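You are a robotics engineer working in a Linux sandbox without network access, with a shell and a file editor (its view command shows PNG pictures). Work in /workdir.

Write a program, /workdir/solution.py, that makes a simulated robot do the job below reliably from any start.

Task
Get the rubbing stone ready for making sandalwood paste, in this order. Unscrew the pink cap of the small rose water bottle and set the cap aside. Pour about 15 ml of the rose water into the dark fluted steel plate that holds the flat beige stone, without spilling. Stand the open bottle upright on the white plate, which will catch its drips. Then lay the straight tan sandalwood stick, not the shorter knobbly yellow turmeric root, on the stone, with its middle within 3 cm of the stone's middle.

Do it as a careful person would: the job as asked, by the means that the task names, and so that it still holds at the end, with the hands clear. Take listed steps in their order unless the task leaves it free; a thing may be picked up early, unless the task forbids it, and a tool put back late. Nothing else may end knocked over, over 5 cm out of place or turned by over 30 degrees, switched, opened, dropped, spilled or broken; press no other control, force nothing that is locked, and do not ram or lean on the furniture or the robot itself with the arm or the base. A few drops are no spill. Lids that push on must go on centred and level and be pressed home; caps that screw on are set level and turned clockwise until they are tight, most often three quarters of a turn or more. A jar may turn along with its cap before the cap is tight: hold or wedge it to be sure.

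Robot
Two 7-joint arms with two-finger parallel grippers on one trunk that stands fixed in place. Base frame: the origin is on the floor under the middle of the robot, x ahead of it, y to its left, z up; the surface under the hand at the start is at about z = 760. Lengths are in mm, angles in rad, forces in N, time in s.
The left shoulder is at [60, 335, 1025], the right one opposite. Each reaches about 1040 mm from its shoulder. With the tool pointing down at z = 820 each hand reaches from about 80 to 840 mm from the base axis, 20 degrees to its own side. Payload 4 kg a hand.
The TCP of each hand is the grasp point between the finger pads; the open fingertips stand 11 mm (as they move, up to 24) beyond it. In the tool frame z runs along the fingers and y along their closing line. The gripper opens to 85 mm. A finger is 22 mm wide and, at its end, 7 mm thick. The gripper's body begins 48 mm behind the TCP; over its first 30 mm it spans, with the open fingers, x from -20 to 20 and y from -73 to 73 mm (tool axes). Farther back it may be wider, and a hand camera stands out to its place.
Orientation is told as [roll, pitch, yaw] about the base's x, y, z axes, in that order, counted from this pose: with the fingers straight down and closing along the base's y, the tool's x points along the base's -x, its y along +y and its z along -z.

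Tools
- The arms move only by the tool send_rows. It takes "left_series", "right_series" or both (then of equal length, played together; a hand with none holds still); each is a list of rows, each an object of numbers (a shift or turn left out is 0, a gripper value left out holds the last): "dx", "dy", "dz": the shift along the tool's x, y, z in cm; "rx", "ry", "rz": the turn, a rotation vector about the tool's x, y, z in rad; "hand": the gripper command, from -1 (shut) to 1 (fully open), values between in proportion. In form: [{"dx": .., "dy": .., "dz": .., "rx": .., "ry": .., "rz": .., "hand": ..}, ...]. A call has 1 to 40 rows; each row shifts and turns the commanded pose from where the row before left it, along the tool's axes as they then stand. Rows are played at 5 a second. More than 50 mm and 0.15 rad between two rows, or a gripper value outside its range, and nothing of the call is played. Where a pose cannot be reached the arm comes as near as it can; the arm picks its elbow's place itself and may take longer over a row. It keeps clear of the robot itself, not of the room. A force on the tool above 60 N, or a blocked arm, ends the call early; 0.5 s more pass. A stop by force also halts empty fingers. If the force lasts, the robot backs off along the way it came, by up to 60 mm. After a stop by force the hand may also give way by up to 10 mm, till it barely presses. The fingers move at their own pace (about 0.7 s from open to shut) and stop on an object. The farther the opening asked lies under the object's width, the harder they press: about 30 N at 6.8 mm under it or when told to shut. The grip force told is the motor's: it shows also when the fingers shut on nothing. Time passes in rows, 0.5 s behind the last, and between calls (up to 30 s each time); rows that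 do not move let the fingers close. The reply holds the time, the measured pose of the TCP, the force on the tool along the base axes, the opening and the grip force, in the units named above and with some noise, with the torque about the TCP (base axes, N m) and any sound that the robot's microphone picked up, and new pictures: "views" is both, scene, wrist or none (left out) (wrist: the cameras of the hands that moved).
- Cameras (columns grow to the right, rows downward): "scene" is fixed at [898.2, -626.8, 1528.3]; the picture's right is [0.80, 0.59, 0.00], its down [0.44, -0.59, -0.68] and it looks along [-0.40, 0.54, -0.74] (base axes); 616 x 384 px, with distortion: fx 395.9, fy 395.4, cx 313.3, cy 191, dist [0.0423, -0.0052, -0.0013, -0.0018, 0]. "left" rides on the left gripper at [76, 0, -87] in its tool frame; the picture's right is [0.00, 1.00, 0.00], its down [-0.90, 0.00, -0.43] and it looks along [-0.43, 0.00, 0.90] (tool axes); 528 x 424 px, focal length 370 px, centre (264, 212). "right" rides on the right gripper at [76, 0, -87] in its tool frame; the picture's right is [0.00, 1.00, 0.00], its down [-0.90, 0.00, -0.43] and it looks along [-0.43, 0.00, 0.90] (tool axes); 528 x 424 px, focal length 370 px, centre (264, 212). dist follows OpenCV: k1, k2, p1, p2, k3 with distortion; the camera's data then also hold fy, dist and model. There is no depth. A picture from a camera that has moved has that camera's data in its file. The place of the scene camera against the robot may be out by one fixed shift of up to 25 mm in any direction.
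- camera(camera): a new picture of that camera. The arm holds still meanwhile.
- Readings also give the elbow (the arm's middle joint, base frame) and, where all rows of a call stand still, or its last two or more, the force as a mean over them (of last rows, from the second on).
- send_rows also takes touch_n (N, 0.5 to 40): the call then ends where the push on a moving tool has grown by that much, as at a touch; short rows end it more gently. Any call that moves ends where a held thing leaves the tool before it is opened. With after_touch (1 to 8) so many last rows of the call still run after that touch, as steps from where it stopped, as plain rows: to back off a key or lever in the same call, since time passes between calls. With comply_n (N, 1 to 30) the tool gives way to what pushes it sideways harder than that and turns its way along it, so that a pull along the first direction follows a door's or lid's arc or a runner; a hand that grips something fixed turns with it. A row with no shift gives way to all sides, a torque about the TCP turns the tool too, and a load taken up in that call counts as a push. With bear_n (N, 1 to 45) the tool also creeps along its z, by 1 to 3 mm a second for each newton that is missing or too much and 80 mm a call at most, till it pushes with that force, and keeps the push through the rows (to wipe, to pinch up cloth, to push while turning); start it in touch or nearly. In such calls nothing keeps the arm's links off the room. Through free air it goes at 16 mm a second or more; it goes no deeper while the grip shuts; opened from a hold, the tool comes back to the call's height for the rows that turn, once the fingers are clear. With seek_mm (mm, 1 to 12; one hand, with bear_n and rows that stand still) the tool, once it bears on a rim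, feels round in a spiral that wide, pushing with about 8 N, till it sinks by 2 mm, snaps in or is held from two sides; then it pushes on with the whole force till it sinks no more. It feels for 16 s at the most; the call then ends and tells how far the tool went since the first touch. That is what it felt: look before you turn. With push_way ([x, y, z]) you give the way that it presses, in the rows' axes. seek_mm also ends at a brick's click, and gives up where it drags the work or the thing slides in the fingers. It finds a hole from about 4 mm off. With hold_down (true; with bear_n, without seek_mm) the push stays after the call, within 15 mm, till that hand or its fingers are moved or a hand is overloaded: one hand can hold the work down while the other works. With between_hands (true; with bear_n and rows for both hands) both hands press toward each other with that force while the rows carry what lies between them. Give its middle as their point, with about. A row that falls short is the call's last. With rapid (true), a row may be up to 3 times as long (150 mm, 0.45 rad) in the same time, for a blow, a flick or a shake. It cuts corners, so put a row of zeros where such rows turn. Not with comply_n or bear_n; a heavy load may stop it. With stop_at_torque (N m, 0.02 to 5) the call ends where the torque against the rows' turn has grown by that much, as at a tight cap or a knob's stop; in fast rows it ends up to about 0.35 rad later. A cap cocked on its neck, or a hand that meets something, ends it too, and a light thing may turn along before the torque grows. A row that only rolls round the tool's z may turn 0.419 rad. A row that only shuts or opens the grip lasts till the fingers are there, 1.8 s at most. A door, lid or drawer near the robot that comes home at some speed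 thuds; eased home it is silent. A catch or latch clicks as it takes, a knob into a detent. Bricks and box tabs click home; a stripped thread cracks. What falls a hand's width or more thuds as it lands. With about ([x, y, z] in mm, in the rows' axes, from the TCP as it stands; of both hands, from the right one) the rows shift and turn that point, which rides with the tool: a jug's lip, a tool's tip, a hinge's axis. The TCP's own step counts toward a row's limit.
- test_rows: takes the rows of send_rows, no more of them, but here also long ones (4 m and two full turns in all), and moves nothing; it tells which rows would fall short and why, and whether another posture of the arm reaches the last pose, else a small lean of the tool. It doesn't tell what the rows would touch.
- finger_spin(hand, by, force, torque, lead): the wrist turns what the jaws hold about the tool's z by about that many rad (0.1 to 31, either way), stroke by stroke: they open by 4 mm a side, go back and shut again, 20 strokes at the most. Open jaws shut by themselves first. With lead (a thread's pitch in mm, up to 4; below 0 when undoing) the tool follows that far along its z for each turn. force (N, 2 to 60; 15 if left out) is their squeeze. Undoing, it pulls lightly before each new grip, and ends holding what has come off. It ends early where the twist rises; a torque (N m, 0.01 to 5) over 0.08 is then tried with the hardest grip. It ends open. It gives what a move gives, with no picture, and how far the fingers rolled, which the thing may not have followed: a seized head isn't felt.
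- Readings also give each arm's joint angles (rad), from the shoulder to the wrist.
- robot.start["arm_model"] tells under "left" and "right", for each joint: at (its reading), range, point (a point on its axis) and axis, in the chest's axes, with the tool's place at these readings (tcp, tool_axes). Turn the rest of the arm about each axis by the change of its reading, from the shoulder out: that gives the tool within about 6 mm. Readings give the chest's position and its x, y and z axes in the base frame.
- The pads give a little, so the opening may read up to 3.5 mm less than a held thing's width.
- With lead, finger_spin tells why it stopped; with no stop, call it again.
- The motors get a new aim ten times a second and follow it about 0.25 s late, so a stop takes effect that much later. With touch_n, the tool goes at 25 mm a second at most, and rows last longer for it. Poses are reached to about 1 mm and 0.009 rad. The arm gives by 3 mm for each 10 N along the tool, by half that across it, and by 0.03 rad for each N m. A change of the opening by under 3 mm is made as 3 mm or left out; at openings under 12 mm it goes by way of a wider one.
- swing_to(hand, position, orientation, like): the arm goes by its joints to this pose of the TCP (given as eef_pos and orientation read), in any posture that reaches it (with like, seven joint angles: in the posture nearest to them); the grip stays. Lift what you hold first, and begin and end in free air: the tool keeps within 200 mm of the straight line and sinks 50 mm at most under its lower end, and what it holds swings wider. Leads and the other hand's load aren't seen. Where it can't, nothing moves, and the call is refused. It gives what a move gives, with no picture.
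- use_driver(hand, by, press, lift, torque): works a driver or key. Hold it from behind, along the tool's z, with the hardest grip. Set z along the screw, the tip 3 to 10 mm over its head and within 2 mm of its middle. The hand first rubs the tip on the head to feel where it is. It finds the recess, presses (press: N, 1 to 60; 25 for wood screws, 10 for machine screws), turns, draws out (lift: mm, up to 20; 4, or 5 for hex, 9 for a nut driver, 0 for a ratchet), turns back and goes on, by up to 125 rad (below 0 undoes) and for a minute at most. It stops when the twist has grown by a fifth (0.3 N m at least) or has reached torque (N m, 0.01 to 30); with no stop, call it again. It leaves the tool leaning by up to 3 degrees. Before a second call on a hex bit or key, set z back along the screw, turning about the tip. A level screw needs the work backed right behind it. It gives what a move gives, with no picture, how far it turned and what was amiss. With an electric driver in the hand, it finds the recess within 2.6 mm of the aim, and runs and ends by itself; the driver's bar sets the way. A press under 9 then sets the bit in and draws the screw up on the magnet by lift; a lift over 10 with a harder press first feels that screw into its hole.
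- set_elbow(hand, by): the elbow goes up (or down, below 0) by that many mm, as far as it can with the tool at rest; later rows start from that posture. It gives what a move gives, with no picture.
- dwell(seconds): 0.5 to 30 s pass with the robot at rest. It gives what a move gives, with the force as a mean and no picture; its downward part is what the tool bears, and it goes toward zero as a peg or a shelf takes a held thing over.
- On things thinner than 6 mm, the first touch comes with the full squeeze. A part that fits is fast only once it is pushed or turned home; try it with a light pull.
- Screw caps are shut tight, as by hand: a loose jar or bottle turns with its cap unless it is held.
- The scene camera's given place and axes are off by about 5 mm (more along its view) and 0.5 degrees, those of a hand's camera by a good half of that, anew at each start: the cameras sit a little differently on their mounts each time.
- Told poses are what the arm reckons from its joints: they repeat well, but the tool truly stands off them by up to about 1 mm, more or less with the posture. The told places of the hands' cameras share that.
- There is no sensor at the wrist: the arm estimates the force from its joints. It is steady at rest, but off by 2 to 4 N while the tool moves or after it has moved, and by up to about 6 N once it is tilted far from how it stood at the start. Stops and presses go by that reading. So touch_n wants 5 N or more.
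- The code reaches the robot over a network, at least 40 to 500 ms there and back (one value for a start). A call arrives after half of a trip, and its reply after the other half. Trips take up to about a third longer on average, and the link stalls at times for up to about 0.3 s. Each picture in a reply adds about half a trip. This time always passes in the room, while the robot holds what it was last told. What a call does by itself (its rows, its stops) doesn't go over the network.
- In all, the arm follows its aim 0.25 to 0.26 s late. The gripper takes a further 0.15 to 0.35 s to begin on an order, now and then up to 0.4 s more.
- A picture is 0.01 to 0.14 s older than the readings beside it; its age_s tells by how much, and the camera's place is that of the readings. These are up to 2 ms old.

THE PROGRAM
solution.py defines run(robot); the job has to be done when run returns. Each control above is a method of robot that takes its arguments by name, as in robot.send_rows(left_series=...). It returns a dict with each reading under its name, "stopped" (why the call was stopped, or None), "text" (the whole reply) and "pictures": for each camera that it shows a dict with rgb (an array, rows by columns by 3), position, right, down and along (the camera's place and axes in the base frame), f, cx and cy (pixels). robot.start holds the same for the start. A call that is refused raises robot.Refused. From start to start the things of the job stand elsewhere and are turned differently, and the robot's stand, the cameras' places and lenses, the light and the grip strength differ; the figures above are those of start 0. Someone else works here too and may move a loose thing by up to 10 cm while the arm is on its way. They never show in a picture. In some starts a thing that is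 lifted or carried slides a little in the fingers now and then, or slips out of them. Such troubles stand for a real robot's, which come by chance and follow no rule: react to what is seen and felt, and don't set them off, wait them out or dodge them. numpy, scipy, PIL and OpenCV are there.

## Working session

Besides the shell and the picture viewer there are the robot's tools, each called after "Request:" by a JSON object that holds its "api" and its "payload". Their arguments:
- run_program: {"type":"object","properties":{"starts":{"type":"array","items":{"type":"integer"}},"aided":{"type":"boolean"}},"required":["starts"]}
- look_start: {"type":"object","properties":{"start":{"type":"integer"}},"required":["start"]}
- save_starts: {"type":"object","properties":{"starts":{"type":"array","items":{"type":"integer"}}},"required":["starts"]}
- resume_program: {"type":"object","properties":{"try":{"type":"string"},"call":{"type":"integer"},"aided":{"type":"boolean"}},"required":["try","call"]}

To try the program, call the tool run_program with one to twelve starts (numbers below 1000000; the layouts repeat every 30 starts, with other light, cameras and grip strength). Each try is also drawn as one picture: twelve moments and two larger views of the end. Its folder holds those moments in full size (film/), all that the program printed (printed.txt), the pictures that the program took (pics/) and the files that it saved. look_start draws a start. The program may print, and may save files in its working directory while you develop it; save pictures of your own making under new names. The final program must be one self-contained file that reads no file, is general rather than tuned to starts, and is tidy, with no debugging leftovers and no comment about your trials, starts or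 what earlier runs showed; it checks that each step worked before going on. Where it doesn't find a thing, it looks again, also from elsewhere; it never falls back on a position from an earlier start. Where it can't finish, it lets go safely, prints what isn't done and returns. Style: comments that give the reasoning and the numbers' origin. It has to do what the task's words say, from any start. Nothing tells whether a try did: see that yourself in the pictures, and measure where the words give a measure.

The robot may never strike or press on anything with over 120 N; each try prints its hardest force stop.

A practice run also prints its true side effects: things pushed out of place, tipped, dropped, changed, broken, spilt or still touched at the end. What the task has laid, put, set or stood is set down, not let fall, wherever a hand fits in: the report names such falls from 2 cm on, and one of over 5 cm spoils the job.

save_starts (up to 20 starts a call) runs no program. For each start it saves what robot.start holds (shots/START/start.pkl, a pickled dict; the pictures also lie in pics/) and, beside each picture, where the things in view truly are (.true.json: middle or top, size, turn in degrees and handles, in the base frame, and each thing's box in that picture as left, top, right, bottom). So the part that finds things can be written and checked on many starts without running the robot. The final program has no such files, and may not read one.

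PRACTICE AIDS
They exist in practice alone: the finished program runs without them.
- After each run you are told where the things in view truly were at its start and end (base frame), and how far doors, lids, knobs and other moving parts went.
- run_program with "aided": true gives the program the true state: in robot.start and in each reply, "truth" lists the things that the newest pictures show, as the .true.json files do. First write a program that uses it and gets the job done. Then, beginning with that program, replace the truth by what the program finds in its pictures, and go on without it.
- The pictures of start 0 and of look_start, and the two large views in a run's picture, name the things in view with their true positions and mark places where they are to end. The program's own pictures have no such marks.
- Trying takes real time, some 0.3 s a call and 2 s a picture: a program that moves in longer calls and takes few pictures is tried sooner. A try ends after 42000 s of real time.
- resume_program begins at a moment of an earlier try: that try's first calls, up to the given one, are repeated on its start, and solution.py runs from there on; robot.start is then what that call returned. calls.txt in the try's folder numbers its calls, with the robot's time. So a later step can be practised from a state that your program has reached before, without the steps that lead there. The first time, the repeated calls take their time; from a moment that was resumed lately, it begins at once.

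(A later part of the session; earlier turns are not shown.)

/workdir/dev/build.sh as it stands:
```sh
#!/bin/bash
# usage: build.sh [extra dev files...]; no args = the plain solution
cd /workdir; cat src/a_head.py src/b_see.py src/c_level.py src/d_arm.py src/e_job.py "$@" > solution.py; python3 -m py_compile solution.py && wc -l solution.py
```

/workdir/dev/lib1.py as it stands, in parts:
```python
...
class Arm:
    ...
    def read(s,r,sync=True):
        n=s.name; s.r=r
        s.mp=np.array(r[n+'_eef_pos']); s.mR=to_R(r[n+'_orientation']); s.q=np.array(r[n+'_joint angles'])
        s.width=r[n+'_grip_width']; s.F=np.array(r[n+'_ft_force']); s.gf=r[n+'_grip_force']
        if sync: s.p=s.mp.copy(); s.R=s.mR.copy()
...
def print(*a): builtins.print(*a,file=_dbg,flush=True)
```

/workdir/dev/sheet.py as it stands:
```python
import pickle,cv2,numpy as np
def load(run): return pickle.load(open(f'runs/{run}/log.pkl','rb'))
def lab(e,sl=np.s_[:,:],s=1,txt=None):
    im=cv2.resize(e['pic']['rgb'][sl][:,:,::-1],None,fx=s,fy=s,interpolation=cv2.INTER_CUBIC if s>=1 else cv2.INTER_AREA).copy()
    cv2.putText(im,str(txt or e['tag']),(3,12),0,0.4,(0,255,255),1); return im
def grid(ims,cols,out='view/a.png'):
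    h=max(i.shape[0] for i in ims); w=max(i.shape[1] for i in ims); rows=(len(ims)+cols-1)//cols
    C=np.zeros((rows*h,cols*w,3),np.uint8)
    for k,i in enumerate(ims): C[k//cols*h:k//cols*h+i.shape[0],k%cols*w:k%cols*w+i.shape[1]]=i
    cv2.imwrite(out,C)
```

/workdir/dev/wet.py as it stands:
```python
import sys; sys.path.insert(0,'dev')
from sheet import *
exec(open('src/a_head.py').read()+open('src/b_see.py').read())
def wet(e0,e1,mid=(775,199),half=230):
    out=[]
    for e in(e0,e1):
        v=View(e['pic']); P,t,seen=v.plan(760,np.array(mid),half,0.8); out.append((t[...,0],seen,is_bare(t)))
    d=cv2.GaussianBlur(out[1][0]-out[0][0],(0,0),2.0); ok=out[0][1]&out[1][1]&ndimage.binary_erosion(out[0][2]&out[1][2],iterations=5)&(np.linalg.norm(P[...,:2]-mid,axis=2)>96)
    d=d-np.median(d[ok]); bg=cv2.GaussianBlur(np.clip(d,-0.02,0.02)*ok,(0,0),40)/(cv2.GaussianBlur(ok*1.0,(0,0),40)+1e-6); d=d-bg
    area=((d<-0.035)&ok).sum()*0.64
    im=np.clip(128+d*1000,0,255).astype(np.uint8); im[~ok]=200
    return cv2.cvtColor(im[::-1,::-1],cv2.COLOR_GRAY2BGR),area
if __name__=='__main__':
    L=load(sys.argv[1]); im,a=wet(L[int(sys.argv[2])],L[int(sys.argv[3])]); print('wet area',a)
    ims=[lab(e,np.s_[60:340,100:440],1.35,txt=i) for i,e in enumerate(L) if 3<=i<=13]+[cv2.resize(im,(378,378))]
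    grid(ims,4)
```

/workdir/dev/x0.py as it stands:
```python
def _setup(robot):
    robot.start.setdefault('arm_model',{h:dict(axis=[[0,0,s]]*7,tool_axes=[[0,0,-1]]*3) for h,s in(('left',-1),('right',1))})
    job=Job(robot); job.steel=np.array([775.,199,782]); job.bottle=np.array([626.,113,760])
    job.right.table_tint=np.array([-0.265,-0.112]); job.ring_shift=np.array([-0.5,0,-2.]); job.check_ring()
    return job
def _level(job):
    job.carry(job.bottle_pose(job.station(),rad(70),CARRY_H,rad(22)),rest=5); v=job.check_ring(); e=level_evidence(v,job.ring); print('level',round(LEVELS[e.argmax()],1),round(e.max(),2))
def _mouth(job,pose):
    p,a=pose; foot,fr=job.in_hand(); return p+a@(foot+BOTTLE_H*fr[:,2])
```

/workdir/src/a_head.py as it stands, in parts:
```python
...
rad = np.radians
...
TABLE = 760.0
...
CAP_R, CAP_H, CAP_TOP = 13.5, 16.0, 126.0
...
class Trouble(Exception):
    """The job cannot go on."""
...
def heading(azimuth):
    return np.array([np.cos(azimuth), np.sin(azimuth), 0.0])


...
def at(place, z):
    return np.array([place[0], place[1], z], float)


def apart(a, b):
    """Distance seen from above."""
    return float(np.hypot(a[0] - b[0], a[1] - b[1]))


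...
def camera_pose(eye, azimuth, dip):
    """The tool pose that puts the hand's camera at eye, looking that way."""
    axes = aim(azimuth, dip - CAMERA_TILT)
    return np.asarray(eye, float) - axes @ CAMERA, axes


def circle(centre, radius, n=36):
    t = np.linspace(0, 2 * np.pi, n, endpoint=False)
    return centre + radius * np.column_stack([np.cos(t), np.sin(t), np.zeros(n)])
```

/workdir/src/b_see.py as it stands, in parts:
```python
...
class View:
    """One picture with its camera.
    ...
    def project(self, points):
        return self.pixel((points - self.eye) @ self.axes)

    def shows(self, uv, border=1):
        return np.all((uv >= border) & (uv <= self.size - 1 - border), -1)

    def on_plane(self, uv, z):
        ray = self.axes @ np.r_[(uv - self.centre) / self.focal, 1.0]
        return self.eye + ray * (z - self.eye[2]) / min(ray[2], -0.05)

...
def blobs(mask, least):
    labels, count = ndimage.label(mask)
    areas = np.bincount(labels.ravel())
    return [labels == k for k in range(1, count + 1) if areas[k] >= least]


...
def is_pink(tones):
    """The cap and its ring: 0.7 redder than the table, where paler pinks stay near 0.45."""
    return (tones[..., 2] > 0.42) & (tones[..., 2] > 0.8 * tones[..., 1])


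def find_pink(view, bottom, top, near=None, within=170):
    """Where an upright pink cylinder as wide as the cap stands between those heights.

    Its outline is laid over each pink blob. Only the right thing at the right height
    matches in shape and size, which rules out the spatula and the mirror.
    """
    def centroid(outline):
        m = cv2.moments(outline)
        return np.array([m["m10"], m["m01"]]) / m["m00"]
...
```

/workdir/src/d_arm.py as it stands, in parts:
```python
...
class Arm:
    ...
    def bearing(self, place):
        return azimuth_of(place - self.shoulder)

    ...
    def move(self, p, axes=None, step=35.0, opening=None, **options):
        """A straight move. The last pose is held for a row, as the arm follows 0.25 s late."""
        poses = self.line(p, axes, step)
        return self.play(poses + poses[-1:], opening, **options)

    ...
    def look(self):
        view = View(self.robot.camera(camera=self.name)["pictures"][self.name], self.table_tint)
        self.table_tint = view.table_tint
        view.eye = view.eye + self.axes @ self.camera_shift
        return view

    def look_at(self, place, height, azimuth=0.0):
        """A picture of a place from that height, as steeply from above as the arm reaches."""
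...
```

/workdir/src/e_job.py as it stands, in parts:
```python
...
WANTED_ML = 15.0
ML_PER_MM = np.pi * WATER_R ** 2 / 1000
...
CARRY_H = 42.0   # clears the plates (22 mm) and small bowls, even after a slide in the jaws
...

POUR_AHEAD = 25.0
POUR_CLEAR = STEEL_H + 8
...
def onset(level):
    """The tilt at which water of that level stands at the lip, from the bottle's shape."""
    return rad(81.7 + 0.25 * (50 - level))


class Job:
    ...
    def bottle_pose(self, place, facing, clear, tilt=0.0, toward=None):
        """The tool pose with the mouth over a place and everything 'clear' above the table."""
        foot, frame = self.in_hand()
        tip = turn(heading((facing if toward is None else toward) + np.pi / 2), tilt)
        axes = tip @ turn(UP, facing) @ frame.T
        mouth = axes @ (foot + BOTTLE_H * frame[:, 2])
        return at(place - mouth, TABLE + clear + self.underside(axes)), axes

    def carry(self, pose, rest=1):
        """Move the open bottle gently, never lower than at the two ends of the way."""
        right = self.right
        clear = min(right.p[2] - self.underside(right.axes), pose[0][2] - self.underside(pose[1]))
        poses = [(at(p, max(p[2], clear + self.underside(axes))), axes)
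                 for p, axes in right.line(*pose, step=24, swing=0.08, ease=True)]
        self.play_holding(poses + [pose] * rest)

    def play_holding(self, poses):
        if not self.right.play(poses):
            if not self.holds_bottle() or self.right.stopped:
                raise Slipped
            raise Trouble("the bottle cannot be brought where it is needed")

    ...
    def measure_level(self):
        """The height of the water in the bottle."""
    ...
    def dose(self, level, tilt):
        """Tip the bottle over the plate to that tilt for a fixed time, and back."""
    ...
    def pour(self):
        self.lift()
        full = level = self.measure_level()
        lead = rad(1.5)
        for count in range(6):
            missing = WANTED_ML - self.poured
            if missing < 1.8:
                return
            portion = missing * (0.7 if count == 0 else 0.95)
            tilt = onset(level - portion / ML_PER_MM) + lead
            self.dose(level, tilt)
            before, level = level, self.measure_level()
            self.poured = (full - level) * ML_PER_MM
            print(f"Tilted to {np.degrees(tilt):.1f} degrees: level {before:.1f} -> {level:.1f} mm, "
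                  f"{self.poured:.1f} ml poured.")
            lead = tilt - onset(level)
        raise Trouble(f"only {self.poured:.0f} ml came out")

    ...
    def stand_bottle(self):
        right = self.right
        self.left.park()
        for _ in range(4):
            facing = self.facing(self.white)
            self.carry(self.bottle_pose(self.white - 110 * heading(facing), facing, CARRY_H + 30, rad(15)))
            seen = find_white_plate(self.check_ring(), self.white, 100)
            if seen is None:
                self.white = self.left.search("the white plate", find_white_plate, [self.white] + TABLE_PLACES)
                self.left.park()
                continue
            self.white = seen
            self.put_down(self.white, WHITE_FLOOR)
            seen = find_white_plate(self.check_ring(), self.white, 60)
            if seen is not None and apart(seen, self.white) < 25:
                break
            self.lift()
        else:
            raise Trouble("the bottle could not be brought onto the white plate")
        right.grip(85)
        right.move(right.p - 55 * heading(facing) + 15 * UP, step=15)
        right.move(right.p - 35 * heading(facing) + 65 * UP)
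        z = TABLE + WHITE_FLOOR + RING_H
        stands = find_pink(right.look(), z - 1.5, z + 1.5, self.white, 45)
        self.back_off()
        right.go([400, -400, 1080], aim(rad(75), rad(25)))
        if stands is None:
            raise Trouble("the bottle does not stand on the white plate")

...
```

View /workdir/view/a.png

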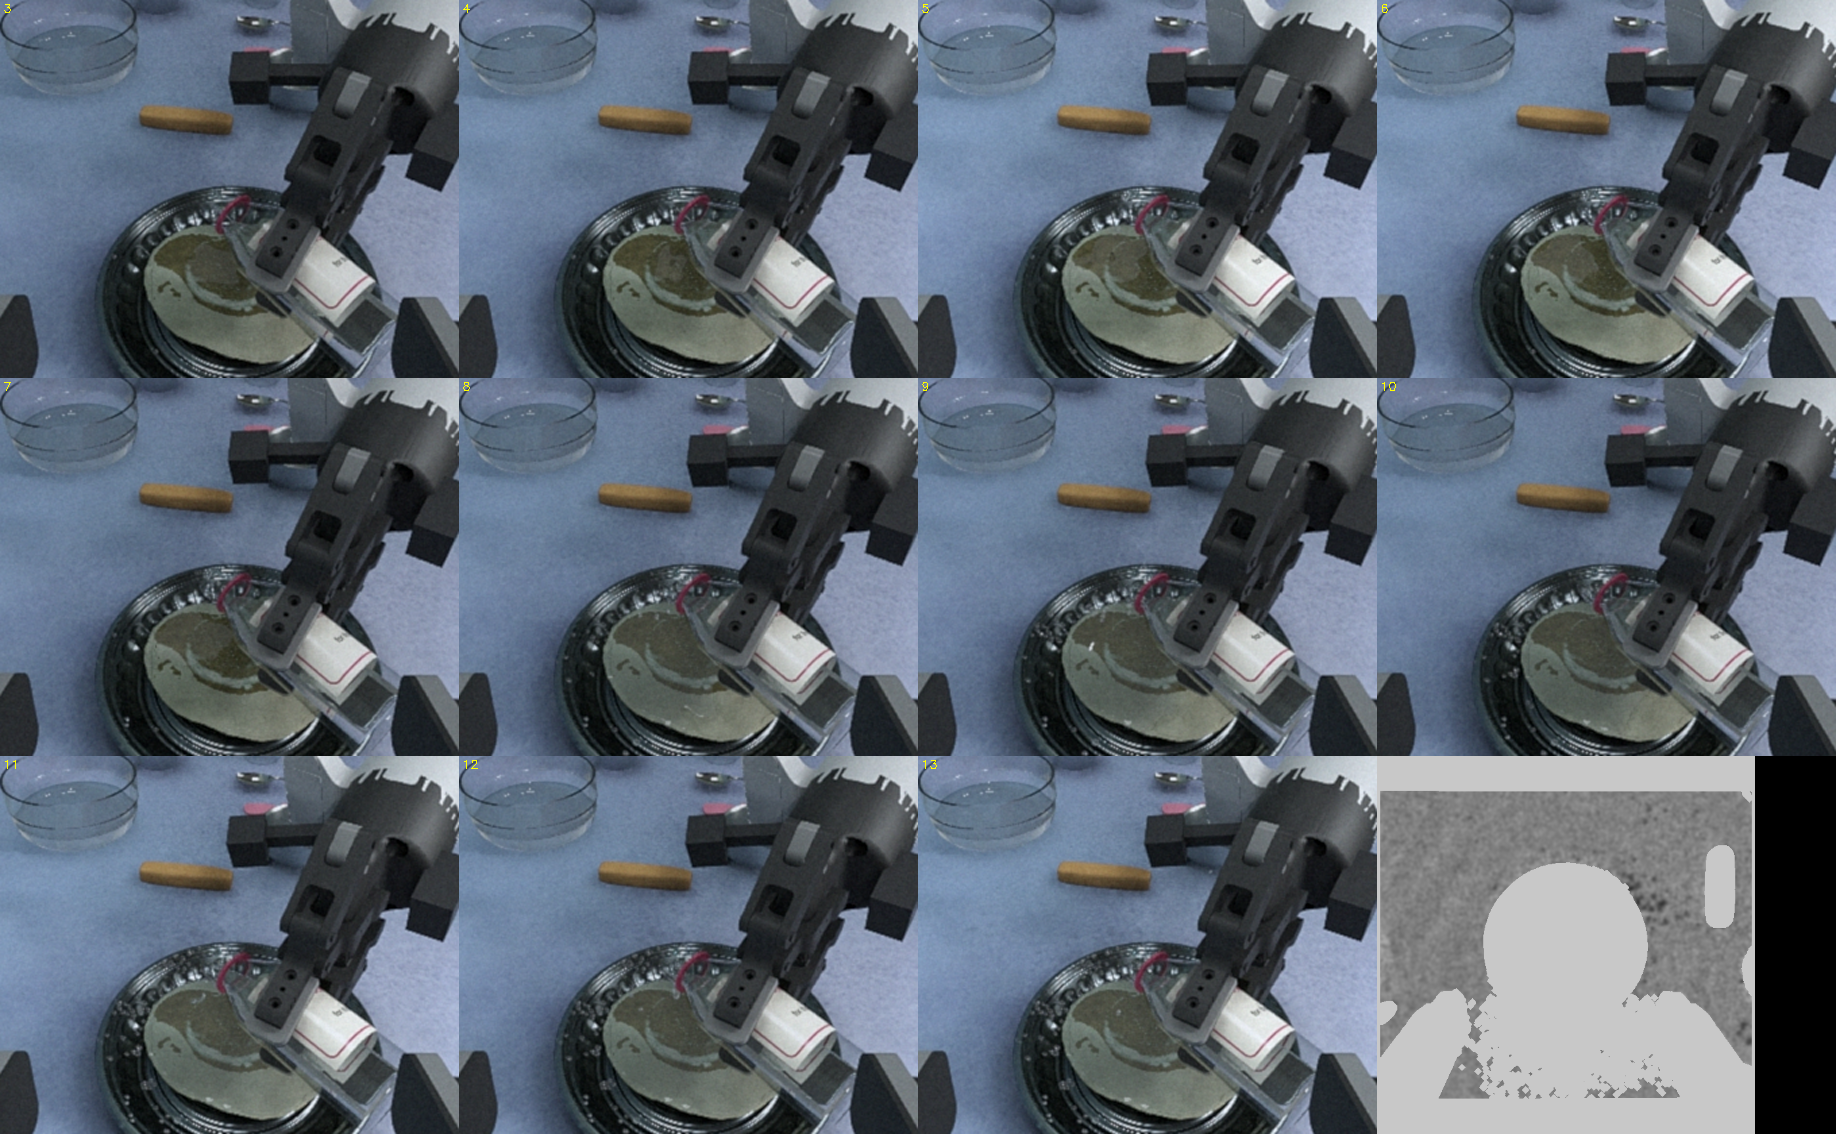

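```bash
cd /workdir; cat > dev/x1.py <<'E'
_X=dict(ahead=-3,clear=30,psi=70,side=0,n=35,k=3)
def _exp(robot):
    job=_setup(robot)
    def pour_pose(tilt):
        toward=job.right.bearing(job.steel)-rad(75)+rad(70-_X['psi'])
        clear=np.interp(tilt,rad([55,70]),[CARRY_H,_X['clear']])
        return job.bottle_pose(job.steel+_X['ahead']*heading(toward)+_X['side']*heading(toward+np.pi/2),toward+rad(_X['psi']),clear,tilt,toward)
    job.left.look_at(job.steel,400); job.left.move(*camera_pose([600,420,1150],0,rad(90)))
    job.carry(pour_pose(rad(50))); job.play_holding([pour_pose(t) for t in np.linspace(rad(50),rad(80),14)])
    print(_X,'mouth',_mouth(job,pour_pose(rad(88))))
    for k in range(_X['k']):
        job.play_holding([pour_pose(t) for t in np.linspace(rad(83+4.5*k),rad(87.5+4.5*k),_X['n'])])
    job.play_holding([pour_pose(t) for t in np.linspace(rad(83+4.5*_X['k']),rad(50),20)])
    _level(job)
    job.left.look_at(job.steel,400)
_run=_exp
E
dev/build.sh dev/trace.py dev/x0.py dev/x1.py
```

```text
1114 solution.py
```

Request:
{"api": "resume_program", "payload": {"try": "013_start0", "call": 53}}

```text
start 0: the program ran to its end; ended at 196 s after 14 calls; force stops 0; side effects: spilled 18 ml or g; rose water is still touched; something was spilt; picture: runs/016_start0/film.png
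truly, at the start (base frame, mm): rose water bottle middle [626.0, 113.0, 821.0], turned -29.0 degrees; fluted steel plate middle [775.0, 199.0, 771.0], turned -90.0 degrees; side plate middle [523.0, -346.0, 770.0], turned 84.0 degrees; sandalwood stick middle [845.0, 17.0, 768.0], turned 0.0 degrees; rubbing stone top [768.0, 191.0, 775.0], turned -90.0 degrees; lid middle [626.0, 113.0, 878.0], turned -29.0 degrees; face-pack spatula middle [745.0, -136.0, 764.0], turned 7.0 degrees; small steel bowl middle [745.0, -55.0, 775.0], turned -90.0 degrees; teaspoon middle [755.0, -185.0, 767.0], turned -4.0 degrees; lid middle [800.0, -270.0, 800.0], turned -90.0 degrees; little glass jar middle [800.0, -270.0, 781.0], turned -90.0 degrees; right table drawer middle [577.0, -115.0, 645.0], slid to 0.0 (shut 0.0, open 300.0); sponge middle [760.0, -430.0, 776.0]
truly, at the end (base frame, mm): rose water bottle middle [553.0, 157.0, 867.0], turned -26.0 degrees; fluted steel plate middle [775.0, 199.0, 771.0], turned -90.0 degrees; side plate middle [523.0, -346.0, 770.0], turned 84.0 degrees; sandalwood stick middle [845.0, 17.0, 768.0], turned 0.0 degrees; rubbing stone top [768.0, 191.0, 775.0], turned -90.0 degrees; rubbing stone middle [775.0, 192.0, 769.0], turned -90.0 degrees; lid middle [482.0, 401.0, 768.0], turned 180.0 degrees; small steel bowl middle [745.0, -55.0, 775.0], turned -90.0 degrees; almond middle [695.0, 414.0, 764.0], turned -50.0 degrees; face-pack spatula middle [745.0, -136.0, 764.0], turned 7.0 degrees; part-rubbed almond middle [760.0, 450.0, 768.0], turned -91.0 degrees; almond middle [745.0, 461.0, 768.0], turned -70.0 degrees; almond middle [730.0, 478.0, 768.0], turned 105.0 degrees; wide steel bowl middle [745.0, 475.0, 776.0], turned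 -90.0 degrees; almond middle [765.0, 474.0, 768.0], turned -85.0 degrees; teaspoon middle [755.0, -185.0, 767.0], turned -4.0 degrees
truly, parts that move: right table drawer slides from 0 (shut) to 300 (open) mm: 0 at the start, 0 to 0 on the way, 0 at the end; dial turns from 0 (shut) to 355 (open) degrees: 0 at the start, 0 to 0 on the way, 0 at the end
{'ahead': -3, 'clear': 30, 'psi': 70, 'side': 0, 'n': 35, 'k': 3} mouth [772.6 200.9 835.3]
level 13.8 0.68
```

```bash
cd /workdir; cat > dev/wet2.py <<'E'
import sys; sys.path.insert(0,'dev')
from wet import *
ims=[]
for run in sys.argv[1:]:
    L=load(run); l=[e for e in L if e['hand']=='left']; im,a=wet(l[0],l[-1]); print(run,'wet',round(a))
    ims+=[lab(l[-1],np.s_[80:340,134:394],2.2,txt=run),im]
grid(ims,4 if len(ims)>2 else 2)
E
python3 dev/wet2.py 016_start0
```

```text
016_start0 wet 18223
```

View /workdir/view/a.png

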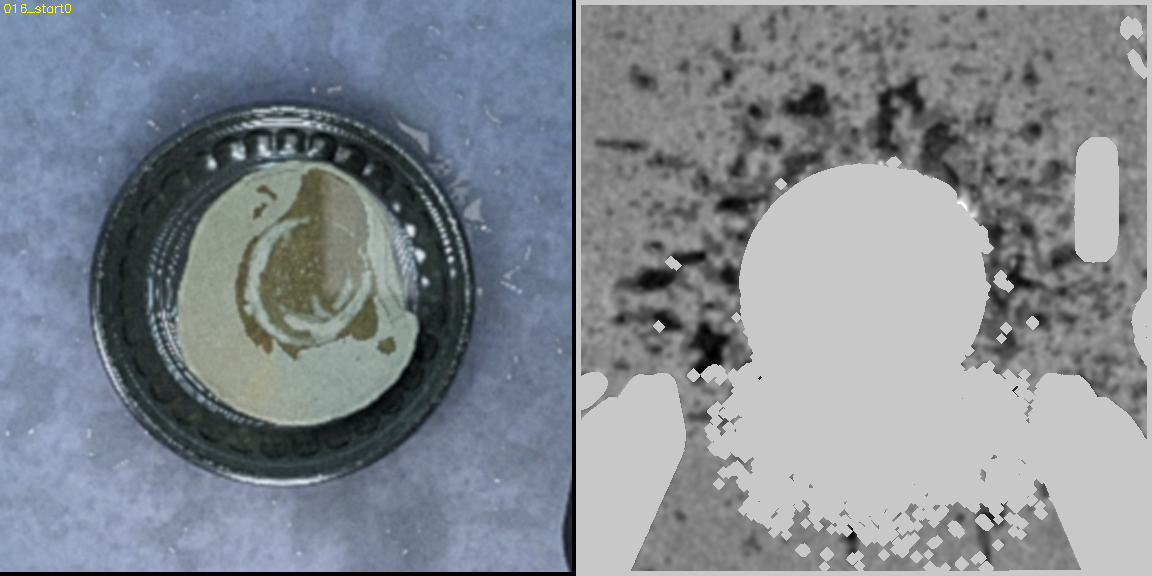

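```bash
cd /workdir; sed -i "s/^_X=.*/_X=dict(ahead=-3,clear=30,psi=70,side=0,tilts=[(80,90,10),(90,90,12),(90,70,8)])/" dev/x1.py; python3 - <<'E'
s=open('/workdir/dev/x1.py').read()
a=s.index("    for k in range(_X['k'])"); b=s.index("    _level(job)")
s=s[:a]+"    job.play_holding([pour_pose(rad(t)) for seg in _X['tilts'] for t in np.linspace(*seg)]); job.carry(pour_pose(rad(50)),rest=5)\n"+s[b:]
open('/workdir/dev/x1.py','w').write(s)
E
dev/build.sh dev/trace.py dev/x0.py dev/x1.py
```

```text
1112 solution.py
```

Request:
{"api": "resume_program", "payload": {"try": "013_start0", "call": 53}}

```text
start 0: the program ran to its end; ended at 177 s after 12 calls; force stops 0; side effects: rose water is still touched; picture: runs/017_start0/film.png
truly, at the start (base frame, mm): rose water bottle middle [626.0, 113.0, 821.0], turned -29.0 degrees; fluted steel plate middle [775.0, 199.0, 771.0], turned -90.0 degrees; side plate middle [523.0, -346.0, 770.0], turned 84.0 degrees; sandalwood stick middle [845.0, 17.0, 768.0], turned 0.0 degrees; rubbing stone top [768.0, 191.0, 775.0], turned -90.0 degrees; lid middle [626.0, 113.0, 878.0], turned -29.0 degrees; face-pack spatula middle [745.0, -136.0, 764.0], turned 7.0 degrees; small steel bowl middle [745.0, -55.0, 775.0], turned -90.0 degrees; teaspoon middle [755.0, -185.0, 767.0], turned -4.0 degrees; lid middle [800.0, -270.0, 800.0], turned -90.0 degrees; little glass jar middle [800.0, -270.0, 781.0], turned -90.0 degrees; right table drawer middle [577.0, -115.0, 645.0], slid to 0.0 (shut 0.0, open 300.0); sponge middle [760.0, -430.0, 776.0]
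truly, at the end (base frame, mm): rose water bottle middle [553.0, 156.0, 866.0], turned -25.0 degrees; fluted steel plate middle [775.0, 199.0, 771.0], turned -90.0 degrees; side plate middle [523.0, -346.0, 770.0], turned 84.0 degrees; sandalwood stick middle [845.0, 17.0, 768.0], turned 0.0 degrees; rubbing stone top [768.0, 191.0, 775.0], turned -90.0 degrees; rubbing stone middle [775.0, 192.0, 769.0], turned -90.0 degrees; lid middle [482.0, 401.0, 768.0], turned 180.0 degrees; small steel bowl middle [745.0, -55.0, 775.0], turned -90.0 degrees; almond middle [695.0, 414.0, 764.0], turned -50.0 degrees; face-pack spatula middle [745.0, -136.0, 764.0], turned 7.0 degrees; part-rubbed almond middle [760.0, 450.0, 768.0], turned -91.0 degrees; almond middle [745.0, 461.0, 768.0], turned -70.0 degrees; almond middle [730.0, 478.0, 768.0], turned 105.0 degrees; wide steel bowl middle [745.0, 475.0, 776.0], turned -90.0 degrees; almond middle [765.0, 474.0, 768.0], turned -85.0 degrees; teaspoon middle [755.0, -185.0, 767.0], turned -4.0 degrees
truly, parts that move: right table drawer slides from 0 (shut) to 300 (open) mm: 0 at the start, 0 to 0 on the way, 0 at the end; dial turns from 0 (shut) to 355 (open) degrees: 0 at the start, 0 to 0 on the way, 0 at the end
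{'ahead': -3, 'clear': 30, 'psi': 70, 'side': 0, 'tilts': [(80, 90, 10), (90, 90, 12), (90, 70, 8)]} mouth [772.6 200.9 835.3]
level 33.2 0.87
```

```bash
cd /workdir; python3 dev/wet2.py 017_start0
```

```text
017_start0 wet 615
```

View /workdir/view/a.png

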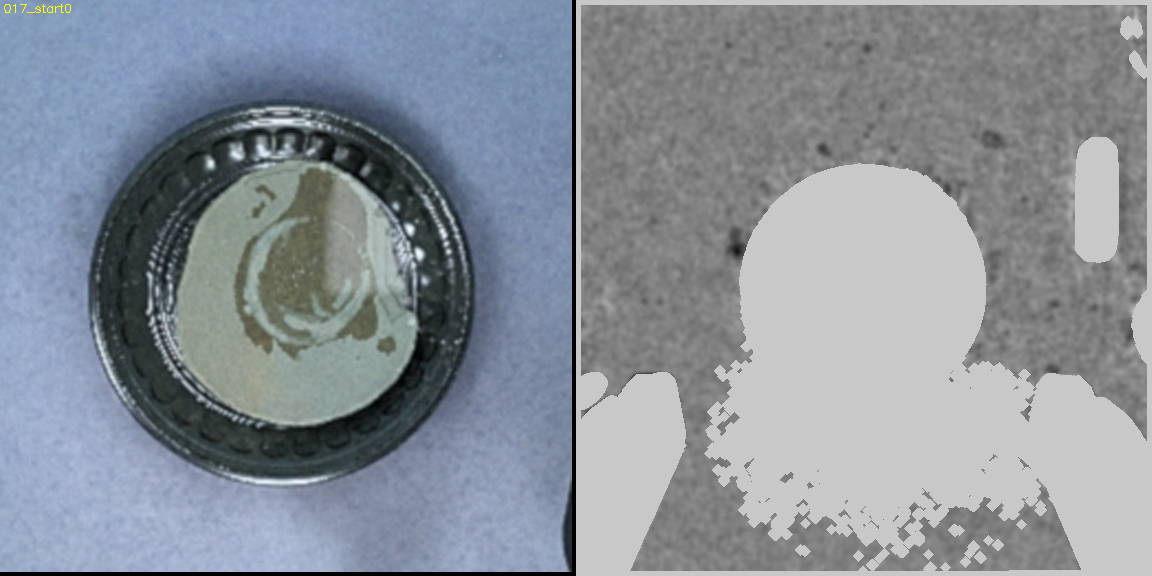

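```bash
cd /workdir; cat > dev/x2.py <<'E'
def _exp(robot):
    job=_setup(robot)
    h0=job.measure_level(); real=job.steel.copy()
    def pour_pose(tilt):
        toward=job.right.bearing(real)-rad(75)
        return job.bottle_pose(np.array([690.,-10,0]),toward+rad(70),50,tilt,toward)
    job.carry(pour_pose(rad(50))); job.play_holding([pour_pose(t) for t in np.linspace(rad(50),rad(80),14)])
    job.play_holding([pour_pose(rad(t)) for seg in [(80,91,12),(91,91,20),(91,70,8)] for t in np.linspace(*seg)]); job.carry(pour_pose(rad(50)),rest=5)
    h1=job.measure_level(); print(h0,h1,h0-h1,(h0-h1)*ML_PER_MM)
_run=_exp
E
dev/build.sh dev/trace.py dev/x0.py dev/x2.py
```

```text
1108 solution.py
```

Request:
{"api": "resume_program", "payload": {"try": "013_start0", "call": 53}}

```text
start 0: the program ran to its end; ended at 182 s after 13 calls; force stops 0; side effects: spilled 27 ml or g; rose water is still touched; something was spilt; picture: runs/018_start0/film.png
truly, at the start (base frame, mm): rose water bottle middle [626.0, 113.0, 821.0], turned -29.0 degrees; fluted steel plate middle [775.0, 199.0, 771.0], turned -90.0 degrees; side plate middle [523.0, -346.0, 770.0], turned 84.0 degrees; sandalwood stick middle [845.0, 17.0, 768.0], turned 0.0 degrees; rubbing stone top [768.0, 191.0, 775.0], turned -90.0 degrees; lid middle [626.0, 113.0, 878.0], turned -29.0 degrees; face-pack spatula middle [745.0, -136.0, 764.0], turned 7.0 degrees; small steel bowl middle [745.0, -55.0, 775.0], turned -90.0 degrees; teaspoon middle [755.0, -185.0, 767.0], turned -4.0 degrees; lid middle [800.0, -270.0, 800.0], turned -90.0 degrees; little glass jar middle [800.0, -270.0, 781.0], turned -90.0 degrees; right table drawer middle [577.0, -115.0, 645.0],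 slid to 0.0 (shut 0.0, open 300.0); sponge middle [760.0, -430.0, 776.0]
truly, at the end (base frame, mm): rose water bottle middle [552.0, 157.0, 867.0], turned -25.0 degrees; fluted steel plate middle [775.0, 199.0, 771.0], turned -90.0 degrees; side plate middle [523.0, -346.0, 770.0], turned 84.0 degrees; sandalwood stick middle [845.0, 17.0, 768.0], turned 0.0 degrees; rubbing stone top [768.0, 191.0, 775.0], turned -90.0 degrees; lid middle [482.0, 401.0, 768.0], turned 180.0 degrees; rubbing stone middle [775.0, 192.0, 769.0], turned -90.0 degrees; almond middle [695.0, 414.0, 764.0], turned -50.0 degrees; wide steel bowl middle [745.0, 475.0, 776.0], turned -90.0 degrees; small steel bowl middle [745.0, -55.0, 775.0], turned -90.0 degrees; face-pack spatula middle [745.0, -136.0, 764.0], turned 7.0 degrees; nutmeg middle [770.0, 620.0, 769.0], turned -70.0 degrees; turmeric root middle [865.0, 500.0, 767.0], turned -25.0 degrees; teaspoon middle [755.0, -185.0, 767.0], turned -4.0 degrees
truly, parts that move: right table drawer slides from 0 (shut) to 300 (open) mm: 0 at the start, 0 to 0 on the way, 0 at the end
50.54307992750449 28.586856057279775 21.95622387022472 27.59100464450833
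```

```bash
cd /workdir; python3 - <<'E'
s=open('src/b_see.py').read()
i=s.index('def find_pink(')
s=s[:i]+'''def find_pink(view, bottom, top, near=None, within=170, least=0.72):
    """Where an upright pink cylinder as wide as the cap stands between those heights.

    Its outline is laid over each pink blob. Only the right thing at the right height
    matches in shape and size, which rules out the spatula and the mirror.
    """
    def centroid(outline):
        m = cv2.moments(outline)
        return np.array([m["m10"], m["m01"]]) / m["m00"]

    best = None
    mask = is_pink(view.tones)
    # Blobs are taken singly and with close neighbours, since drops break up the ring.
    for blob in [b & mask for gap in (2, 7) for b in blobs(ndimage.binary_dilation(mask, iterations=gap), 90)]:
        pixels = np.argwhere(blob)[:, ::-1]
        hull = cv2.convexHull(pixels.astype(np.float32))
        area = cv2.contourArea(hull)
        if area < 60 or not view.shows(pixels, 3).all() or np.percentile(view.tones[blob, 2], 85) < 0.57:
            continue
        if top - bottom > 10 and len(pixels) < 0.7 * area:   # a ring, where the cap is wanted
            continue
        target = uv = centroid(hull)
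        for _ in range(3):
            place = view.on_plane(uv, (bottom + top) / 2)
            ends = np.vstack([circle(at(place, h), CAP_R) for h in (bottom, top)])
            outline = cv2.convexHull(view.project(ends).astype(np.float32))
            uv = uv + target - centroid(outline)
        common = cv2.intersectConvexConvex(hull, outline)[0]
        match = common / (area + cv2.contourArea(outline) - common)
        if near is not None and apart(place, near) > within:
            continue
        if match > least and (best is None or match > best[0]):
            best = match, at(place, TABLE)
    return best and best[1]


'''
open('src/b_see.py','w').write(s)
s=open('src/e_job.py').read()
s=s.replace("POUR_AHEAD = 25.0","POUR_AHEAD = 0.0")
s=s.replace("find_pink(right.look(), z - 1.5, z + 1.5, self.white, 45)","find_pink(right.look(), z - 1.5, z + 1.5, self.white, 45, 0.6)")
a=s.index("        lead = rad(1.5)"); b=s.index("        raise Trouble(f\"only")
s=s[:a]+'''        lead = rad(2.75)
        for count in range(6):
            missing = WANTED_ML - self.poured
            if missing < 1.5:
                return
            fall = missing * (0.88 if count == 0 else 1.0) / ML_PER_MM
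            tilt = onset(level) + lead + rad(fall / 3.3)
            self.dose(level, tilt)
            before, level = level, self.measure_level()
            self.poured = (full - level) * ML_PER_MM
            print(f"Tilted to {np.degrees(tilt):.1f} degrees: level {before:.1f} -> {level:.1f} mm, "
                  f"{self.poured:.1f} ml poured.")
            lead += 0.7 * rad((fall - (before - level)) / 3.3)
'''+s[b:]
open('src/e_job.py','w').write(s)
E
python3 - <<'E'
import sys; sys.path.insert(0,'/workdir/dev')
import os; os.chdir('/workdir')
from sheet import *
exec(open('src/a_head.py').read()+open('src/b_see.py').read())
L=load('013_start0'); tint=View(L[0]['pic']).table_tint
print(find_pink(View(L[40]['pic'],tint),872,875,None,45,0.72))
E
python3 dev/t2.py | cut -c1-200 | head -4; dev/build.sh dev/trace.py
```

```text
[ 526.06885418 -342.34560207  760.        ]
010_start2 0.9 near W0,0 Fmiss S-2,-6/0 B0,-3 | far Wmiss Fmiss Smiss Bmiss | bottle0 0,-2 | bottle1 -1,-5 | bottle2 0,-5 | capview 1,1 | capview -4,-2 | capaside -1,-4 | white0 0,-3 | white1 miss | s
011_start1 0.9 near W0,-1 Fmiss S-3,-3/0 Bmiss | far Wmiss Fmiss Smiss Bmiss | bottle0 2,-3 | bottle1 1,-4 | bottle2 1,-4 | capview 4,2 | capview -2,-1 | capaside 1,-2 | white0 2,-3 | white1 miss | se
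011_start3 1.0 near W0,4 Fmiss Smiss B-1,1 | far Wmiss Fmiss S-3,0/0 Bmiss | bottle0 -3,0 | bottle1 -3,-2 | bottle2 -3,-1 | capview 2,0 | capview 2,0 | capaside 1,-1 | white0 -3,-1 | white1 -3,0 | set
011_start5 0.9 near W3,-1 Fmiss Smiss B0,-2 | far Wmiss Fmiss S-1,-2/1 Bmiss | bottle0 -1,2 | bottle1 -1,3 | bottle2 -1,2 | capview 0,-3 | capview -1,-3 | capaside -4,2 | white0 0,2 | white1 miss | se
1092 solution.py
```

Request:
{"api": "run_program", "payload": {"starts": [1,8,11,19], "aided": true}}

```text
start 1: the program ran to its end; ended at 121 s after 49 calls; force stops 0; side effects: rose water is still touched; picture: runs/019_start1/film.png
truly, at the start (base frame, mm): rose water bottle middle [605.0, 175.0, 821.0], turned 4.0 degrees; fluted steel plate middle [775.0, 149.0, 771.0], turned -90.0 degrees; side plate middle [487.0, -248.0, 770.0], turned 71.0 degrees; sandalwood stick middle [676.0, 15.0, 768.0], turned 0.0 degrees; rubbing stone top [768.0, 141.0, 775.0], turned -90.0 degrees; lid middle [605.0, 175.0, 878.0], turned 4.0 degrees; almond middle [695.0, 364.0, 764.0], turned -50.0 degrees; almond middle [730.0, 428.0, 768.0], turned 105.0 degrees; almond middle [745.0, 411.0, 768.0], turned -70.0 degrees; wide steel bowl middle [745.0, 425.0, 776.0], turned -90.0 degrees; part-rubbed almond middle [760.0, 400.0, 768.0], turned -91.0 degrees; almond middle [748.0, 441.0, 768.0], turned 80.0 degrees; small steel bowl middle [745.0, -105.0, 775.0], turned -90.0 degrees
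truly, at the end (base frame, mm): rose water bottle middle [607.0, 173.0, 821.0], turned 1.0 degrees; fluted steel plate middle [775.0, 149.0, 771.0], turned -90.0 degrees; side plate middle [487.0, -248.0, 770.0], turned 71.0 degrees; sandalwood stick middle [676.0, 15.0, 768.0], turned 0.0 degrees; rubbing stone top [768.0, 141.0, 775.0], turned -90.0 degrees; lid middle [484.0, 401.0, 768.0], turned -147.0 degrees; rubbing stone middle [775.0, 142.0, 769.0], turned -90.0 degrees; almond middle [695.0, 364.0, 764.0], turned -50.0 degrees; almond middle [700.0, 511.0, 764.0], turned 30.0 degrees; almond middle [730.0, 428.0, 768.0], turned 105.0 degrees; wide steel bowl middle [745.0, 425.0, 776.0], turned -90.0 degrees; almond middle [748.0, 441.0, 768.0], turned 80.0 degrees; almond middle [765.0, 424.0, 768.0], turned -85.0 degrees; small steel bowl middle [745.0, -105.0, 775.0], turned -90.0 degrees; nutmeg middle [770.0, 570.0, 769.0], turned -70.0 degrees; face-pack spatula middle [745.0, -186.0, 764.0], turned 7.0 degrees
Stopped: Slipped(). Not done: pour 15 ml into the steel plate; stand the bottle on the white plate; lay the stick on the stone.

start 8: the program ran to its end; ended at 288 s after 141 calls; force stops 0; side effects: none; picture: runs/019_start8/film.png
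truly, at the start (base frame, mm): rose water bottle middle [496.0, 107.0, 821.0], turned 112.0 degrees; fluted steel plate middle [725.0, 199.0, 771.0], turned -90.0 degrees; side plate middle [456.0, -344.0, 770.0], turned -100.0 degrees; sandalwood stick middle [747.0, 42.0, 768.0], turned 0.0 degrees; rubbing stone top [718.0, 191.0, 775.0], turned -90.0 degrees; lid middle [496.0, 107.0, 878.0], turned 112.0 degrees; face-pack spatula middle [695.0, -136.0, 764.0], turned 7.0 degrees; small steel bowl middle [695.0, -55.0, 775.0], turned -90.0 degrees; teaspoon middle [705.0, -185.0, 767.0], turned -4.0 degrees; lid middle [750.0, -270.0, 800.0], turned -90.0 degrees; almond middle [645.0, 414.0, 764.0], turned -50.0 degrees; little glass jar middle [750.0, -270.0, 781.0], turned -90.0 degrees; right table drawer middle [527.0, -115.0, 645.0], slid to 0.0 (shut 0.0, open 300.0); rubbing stone middle [725.0, 192.0, 769.0], turned -90.0 degrees; almond middle [695.0, 461.0, 768.0], turned -70.0 degrees; wide steel bowl middle [695.0, 475.0, 776.0], turned -90.0 degrees
truly, at the end (base frame, mm): rose water bottle middle [458.0, -348.0, 828.0], turned 104.0 degrees; fluted steel plate middle [725.0, 199.0, 771.0], turned -90.0 degrees; side plate middle [456.0, -344.0, 770.0], turned -100.0 degrees; sandalwood stick middle [727.0, 195.0, 783.0], turned -12.0 degrees; rubbing stone top [718.0, 191.0, 775.0], turned -90.0 degrees; lid middle [480.0, 400.0, 768.0], turned -35.0 degrees; almond middle [645.0, 414.0, 764.0], turned -50.0 degrees; sponge middle [710.0, -430.0, 776.0]; wide steel bowl middle [695.0, 475.0, 776.0], turned -90.0 degrees
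truly, parts that move: right table drawer slides from 0 (shut) to 300 (open) mm: 0 at the start, 0 to 0 on the way, 0 at the end; left table drawer slides from 0 (shut) to 300 (open) mm: 0 at the start, 0 to 0 on the way, 0 at the end; dial turns from 0 (shut) to 355 (open) degrees: 0 at the start, 0 to 0 on the way, 0 at the end
Tilted to 88.2 degrees: level 47.5 -> 36.9 mm, 13.4 ml poured.
Tilted to 88.1 degrees: level 36.9 -> 36.9 mm, 13.4 ml poured.
Tilted to 88.4 degrees: level 36.9 -> 35.4 mm, 15.2 ml poured.
The stick lies 2 mm from the stone's middle.
Done.

start 11: the program ran to its end; ended at 256 s after 120 calls; force stops 0; side effects: none; picture: runs/019_start11/film.png
truly, at the start (base frame, mm): rose water bottle middle [520.0, 72.0, 821.0], turned -70.0 degrees; fluted steel plate middle [776.0, 249.0, 771.0], turned -90.0 degrees; side plate middle [496.0, -107.0, 770.0], turned 98.0 degrees; sandalwood stick middle [798.0, 88.0, 768.0], turned 0.0 degrees; rubbing stone top [768.0, 241.0, 775.0], turned -90.0 degrees; lid middle [520.0, 72.0, 878.0], turned -70.0 degrees; face-pack spatula middle [745.0, -86.0, 764.0], turned 7.0 degrees; teaspoon middle [755.0, -135.0, 767.0], turned -4.0 degrees; lid middle [800.0, -220.0, 800.0], turned -90.0 degrees; small steel bowl middle [745.0, -5.0, 775.0], turned -90.0 degrees; little glass jar middle [800.0, -220.0, 781.0], turned -90.0 degrees; sponge middle [760.0, -380.0, 776.0]; almond middle [695.0, 464.0, 764.0], turned -50.0 degrees; rubbing stone middle [775.0, 242.0, 769.0], turned -90.0 degrees
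truly, at the end (base frame, mm): rose water bottle middle [498.0, -107.0, 828.0], turned -66.0 degrees; fluted steel plate middle [776.0, 249.0, 771.0], turned -90.0 degrees; side plate middle [496.0, -107.0, 770.0], turned 98.0 degrees; sandalwood stick middle [798.0, 88.0, 768.0], turned 0.0 degrees; rubbing stone top [768.0, 241.0, 775.0], turned -90.0 degrees; small steel bowl middle [745.0, -5.0, 775.0], turned -90.0 degrees; rubbing stone middle [775.0, 242.0, 769.0], turned -90.0 degrees; face-pack spatula middle [745.0, -86.0, 764.0], turned 7.0 degrees; teaspoon middle [755.0, -135.0, 767.0], turned -4.0 degrees; glass bowl middle [977.0, -14.0, 788.0], turned -90.0 degrees; lid middle [800.0, -220.0, 800.0], turned -90.0 degrees
truly, parts that move: dial turns from 0 (shut) to 355 (open) degrees: 0 at the start, 0 to 0 on the way, 0 at the end
The bottle has slid by 6 mm and 5 degrees: taking it anew.
Tilted to 85.7 degrees: level 57.9 -> 48.7 mm, 11.6 ml poured.
Tilted to 85.9 degrees: level 48.7 -> 46.9 mm, 13.9 ml poured.
Stopped: Trouble('the left hand cannot get to [775.  87. 895.]: None'). Not done: lay the stick on the stone.

start 19: the program ran to its end; ended at 123 s after 49 calls; force stops 0; side effects: rose water is still touched; picture: runs/019_start19/film.png
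truly, at the start (base frame, mm): rose water bottle middle [495.0, 192.0, 821.0], turned 20.0 degrees; fluted steel plate middle [775.0, 149.0, 771.0], turned -90.0 degrees; side plate middle [551.0, -67.0, 770.0], turned -93.0 degrees; sandalwood stick middle [930.0, -20.0, 768.0], turned 0.0 degrees; rubbing stone top [768.0, 141.0, 775.0], turned -90.0 degrees; lid middle [495.0, 192.0, 878.0], turned 20.0 degrees; almond middle [695.0, 364.0, 764.0], turned -50.0 degrees; small steel bowl middle [745.0, -105.0, 775.0], turned -90.0 degrees; face-pack spatula middle [745.0, -186.0, 764.0], turned 7.0 degrees; rubbing stone middle [775.0, 142.0, 769.0], turned -90.0 degrees; almond middle [745.0, 411.0, 768.0], turned -70.0 degrees; wide steel bowl middle [745.0, 425.0, 776.0], turned -90.0 degrees; part-rubbed almond middle [760.0, 400.0, 768.0], turned -91.0 degrees; almond middle [748.0, 441.0, 768.0], turned 80.0 degrees; almond middle [765.0, 424.0, 768.0], turned -85.0 degrees; almond middle [700.0, 511.0, 764.0], turned 30.0 degrees
truly, at the end (base frame, mm): rose water bottle middle [493.0, 190.0, 822.0], turned 27.0 degrees; fluted steel plate middle [775.0, 149.0, 771.0], turned -90.0 degrees; side plate middle [551.0, -67.0, 770.0], turned -93.0 degrees; sandalwood stick middle [930.0, -20.0, 768.0], turned 0.0 degrees; rubbing stone top [768.0, 141.0, 775.0], turned -90.0 degrees; lid middle [481.0, 401.0, 768.0], turned -129.0 degrees; almond middle [695.0, 364.0, 764.0], turned -50.0 degrees; almond middle [700.0, 511.0, 764.0], turned 30.0 degrees; wide steel bowl middle [745.0, 425.0, 776.0], turned -90.0 degrees; almond middle [748.0, 441.0, 768.0], turned 80.0 degrees; rubbing stone middle [775.0, 142.0, 769.0], turned -90.0 degrees; almond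 middle [765.0, 424.0, 768.0], turned -85.0 degrees; nutmeg middle [770.0, 570.0, 769.0], turned -70.0 degrees; small steel bowl middle [745.0, -105.0, 775.0], turned -90.0 degrees; turmeric root middle [865.0, 450.0, 767.0], turned -25.0 degrees; hand mirror middle [740.0, 750.0, 766.0], turned -82.0 degrees
Stopped: Slipped(). Not done: pour 15 ml into the steel plate; stand the bottle on the white plate; lay the stick on the stone.
```

```bash
cd /workdir; for s in 1 19; do tail -8 runs/019_start$s/dbg.txt | cut -c1-420; echo; done; tail -12 runs/019_start11/dbg.txt | cut -c1-600; cat > dev/v1.py <<'E'
import sys; sys.path.insert(0,'dev')
from sheet import *
ims=[]
for r,n in(('019_start1',3),('019_start19',3),('019_start8',6)):
    L=load(r); ims+=[lab(e,s=0.8,txt=r[4:]+' '+e['tag']) for e in L[-n:]]
grid(ims,3)
E
python3 dev/v1.py
```

```text
 112.2 l set_cap_aside ok [484.1 399.5 814.7] e [ 0.1 -0.5 -0.3] w 26.0 F [0.6, -0.4, 0.1] q [-0.9  1.  -1.2  1.9  1.1  1.1 -0.9] 
 113.6 l set_cap_aside ok [484.  399.7 800.4] e [-0.1  0.2  0.4] w 26.0 F [0.0, 0.2, 0.0] q [-0.9  1.  -1.2  1.9  1.1  1.1 -1. ] 
 116.0 l set_cap_aside NO [484.5 400.1 784. ] e [0.5 0.4 5. ] w 26.0 F [-0.9, -0.3, 1.6] q [-0.8  1.1 -1.2  1.9  1.1  1.1 -1. ] ["stopped in row 9 (left hand): the force on the tool changed by as much as was asked; the commanded pose now lies on the row's line, as far along as the tool got"]
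 117.4 l set_cap_aside ok [484.5 400.1 784. ] e [0. 0. 0.] w 50.0 F [-0.7, -0.2, 1.2] q [-0.8  1.1 -1.2  1.9  1.1  1.1 -1. ] 
 119.1 l set_cap_aside ok [484.  399.1 890.2] e [ 0.  -0.9  0.2] w 50.0 F [0.0, -0.8, -1.3] q [-0.9  0.9 -1.3  1.8  0.9  1.3 -0.8] 
       pic 11 left set_cap_aside
          find_pink -> [485.2 401.1 760. ]
 120.6 r lift/carry/play_holding NO [605.1 167.3 869.1] e [0.4 0.8 2.6] w 30.0 F [-0.7, 0.8, 3.1] q [ 0.4  1.1 -0.1  1.7  0.9 -1.  -0.2] ['stopped in row 4 (right hand): the held thing left the tool; the commanded pose is now the measured one']

 113.7 l set_cap_aside ok [479.9 399.9 815.4] e [-0.1 -0.1  0.4] w 26.2 F [1.7, 0.5, 1.1] q [ 2.2 -1.2  1.7  1.9  1.2  1.4 -1.1] 
 115.2 l set_cap_aside ok [479.7 399.9 799.3] e [-0.2  0.  -0.7] w 26.2 F [-0.7, -0.7, 0.4] q [ 2.2 -1.2  1.7  1.9  1.3  1.3 -1.1] 
 117.7 l set_cap_aside NO [479.8 400.3 784.4] e [0.1 0.4 5.4] w 26.2 F [0.5, -0.7, 2.2] q [ 2.2 -1.2  1.7  1.9  1.3  1.3 -1.1] ["stopped in row 9 (left hand): the force on the tool changed by as much as was asked; the commanded pose now lies on the row's line, as far along as the tool got"]
 119.0 l set_cap_aside ok [479.9 400.4 784.4] e [0.1 0.1 0. ] w 50.4 F [0.7, -0.5, 1.5] q [ 2.2 -1.2  1.7  1.9  1.3  1.3 -1.1] 
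 120.7 l set_cap_aside ok [479.9 399.8 890.2] e [-0.1 -0.2  0.2] w 50.4 F [1.1, 1.6, 1.2] q [ 2.1 -1.1  1.6  1.8  1.1  1.5 -1. ] 
       pic 11 left set_cap_aside
          find_pink -> [480.2 401.5 760. ]
 123.2 r lift/carry/play_holding NO [492.6 190.  872.4] e [-0.6  1.7  6.9] w 25.5 F [-1.5, -0.3, 7.5] q [ 0.4  1.  -0.2  1.9  0.9 -1.  -0.1] ['stopped in row 4 (right hand): the held thing left the tool; the commanded pose is now the measured one']

 245.2 r stand_bottle/back_off ok [ 466.4 -194.2  989.2] e [ 0.3  0.3 -0.8] w 85.3 F [-1.7, -1.4, 0.4] q [-0.3  0.6  0.1  2.2  1.7 -1.4 -0.3] 
 247.4 r stand_bottle ok [ 401.2 -400.7 1080.4] e [ 1.2 -0.7  0.4] w 85.3 F [-1.0, 0.4, -1.2] q [-0.7  0.5  0.3  1.8  2.3 -1.9 -0.6] 
 250.5 l lay_stick/locate_stone ok [742.9 251.6 948.9] e [-0.1 -1.   0.1] w 85.3 F [0.4, -0.5, -1.7] q [ 2.7 -1.   1.8  1.3  1.3  1.1 -0.7] 
       pic 38 left lay_stick/locate_stone
          find_steel_plate -> [776.6 247.4 782. ]
          find_stone -> [775.  242.3 775. ]
          find_stick -> (array([797.2,  94.2, 775. ]), np.float64(-0.0014240186489351582))
 253.3 l lay_stick ok [ 708.8  130.5 1140.2] e [0.  0.5 1.4] w 85.3 F [0.8, 0.6, -1.2] q [ 3.1 -0.8  1.8  0.8  1.2  1.6 -0.7] 
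       pic 39 left lay_stick
          find_stick -> (array([798.8,  86.5, 760. ]), np.float64(-0.0009384522886055035))
 255.3 l lay_stick/pick_stick NO [ 723.8  123.8 1089. ] e [-51.   37.3 194.1] w 50.4 F [0.7, 0.7, -1.4] q [ 3.1 -1.   1.7  0.8  1.3  1.6 -0.8] ['left hand out of reach, approached as far as the arm can: row 2 (row 2: joint 1 at its end (1 is at the shoulder); short by 12.0 mm and 0.017 rad)']
 256.2 l lay_stick/pick_stick NO [ 727.7  122.  1074.7] e [-47.1  35.5 179.8] w 50.4 F [0.9, 0.6, -1.2] q [ 3.1 -1.   1.7  0.9  1.3  1.6 -0.8] ['left hand out of reach, approached as far as the arm can: row 1 (row 1: joint 1 at its end (1 is at the shoulder); short by 19.0 mm and 0.017 rad)']
```

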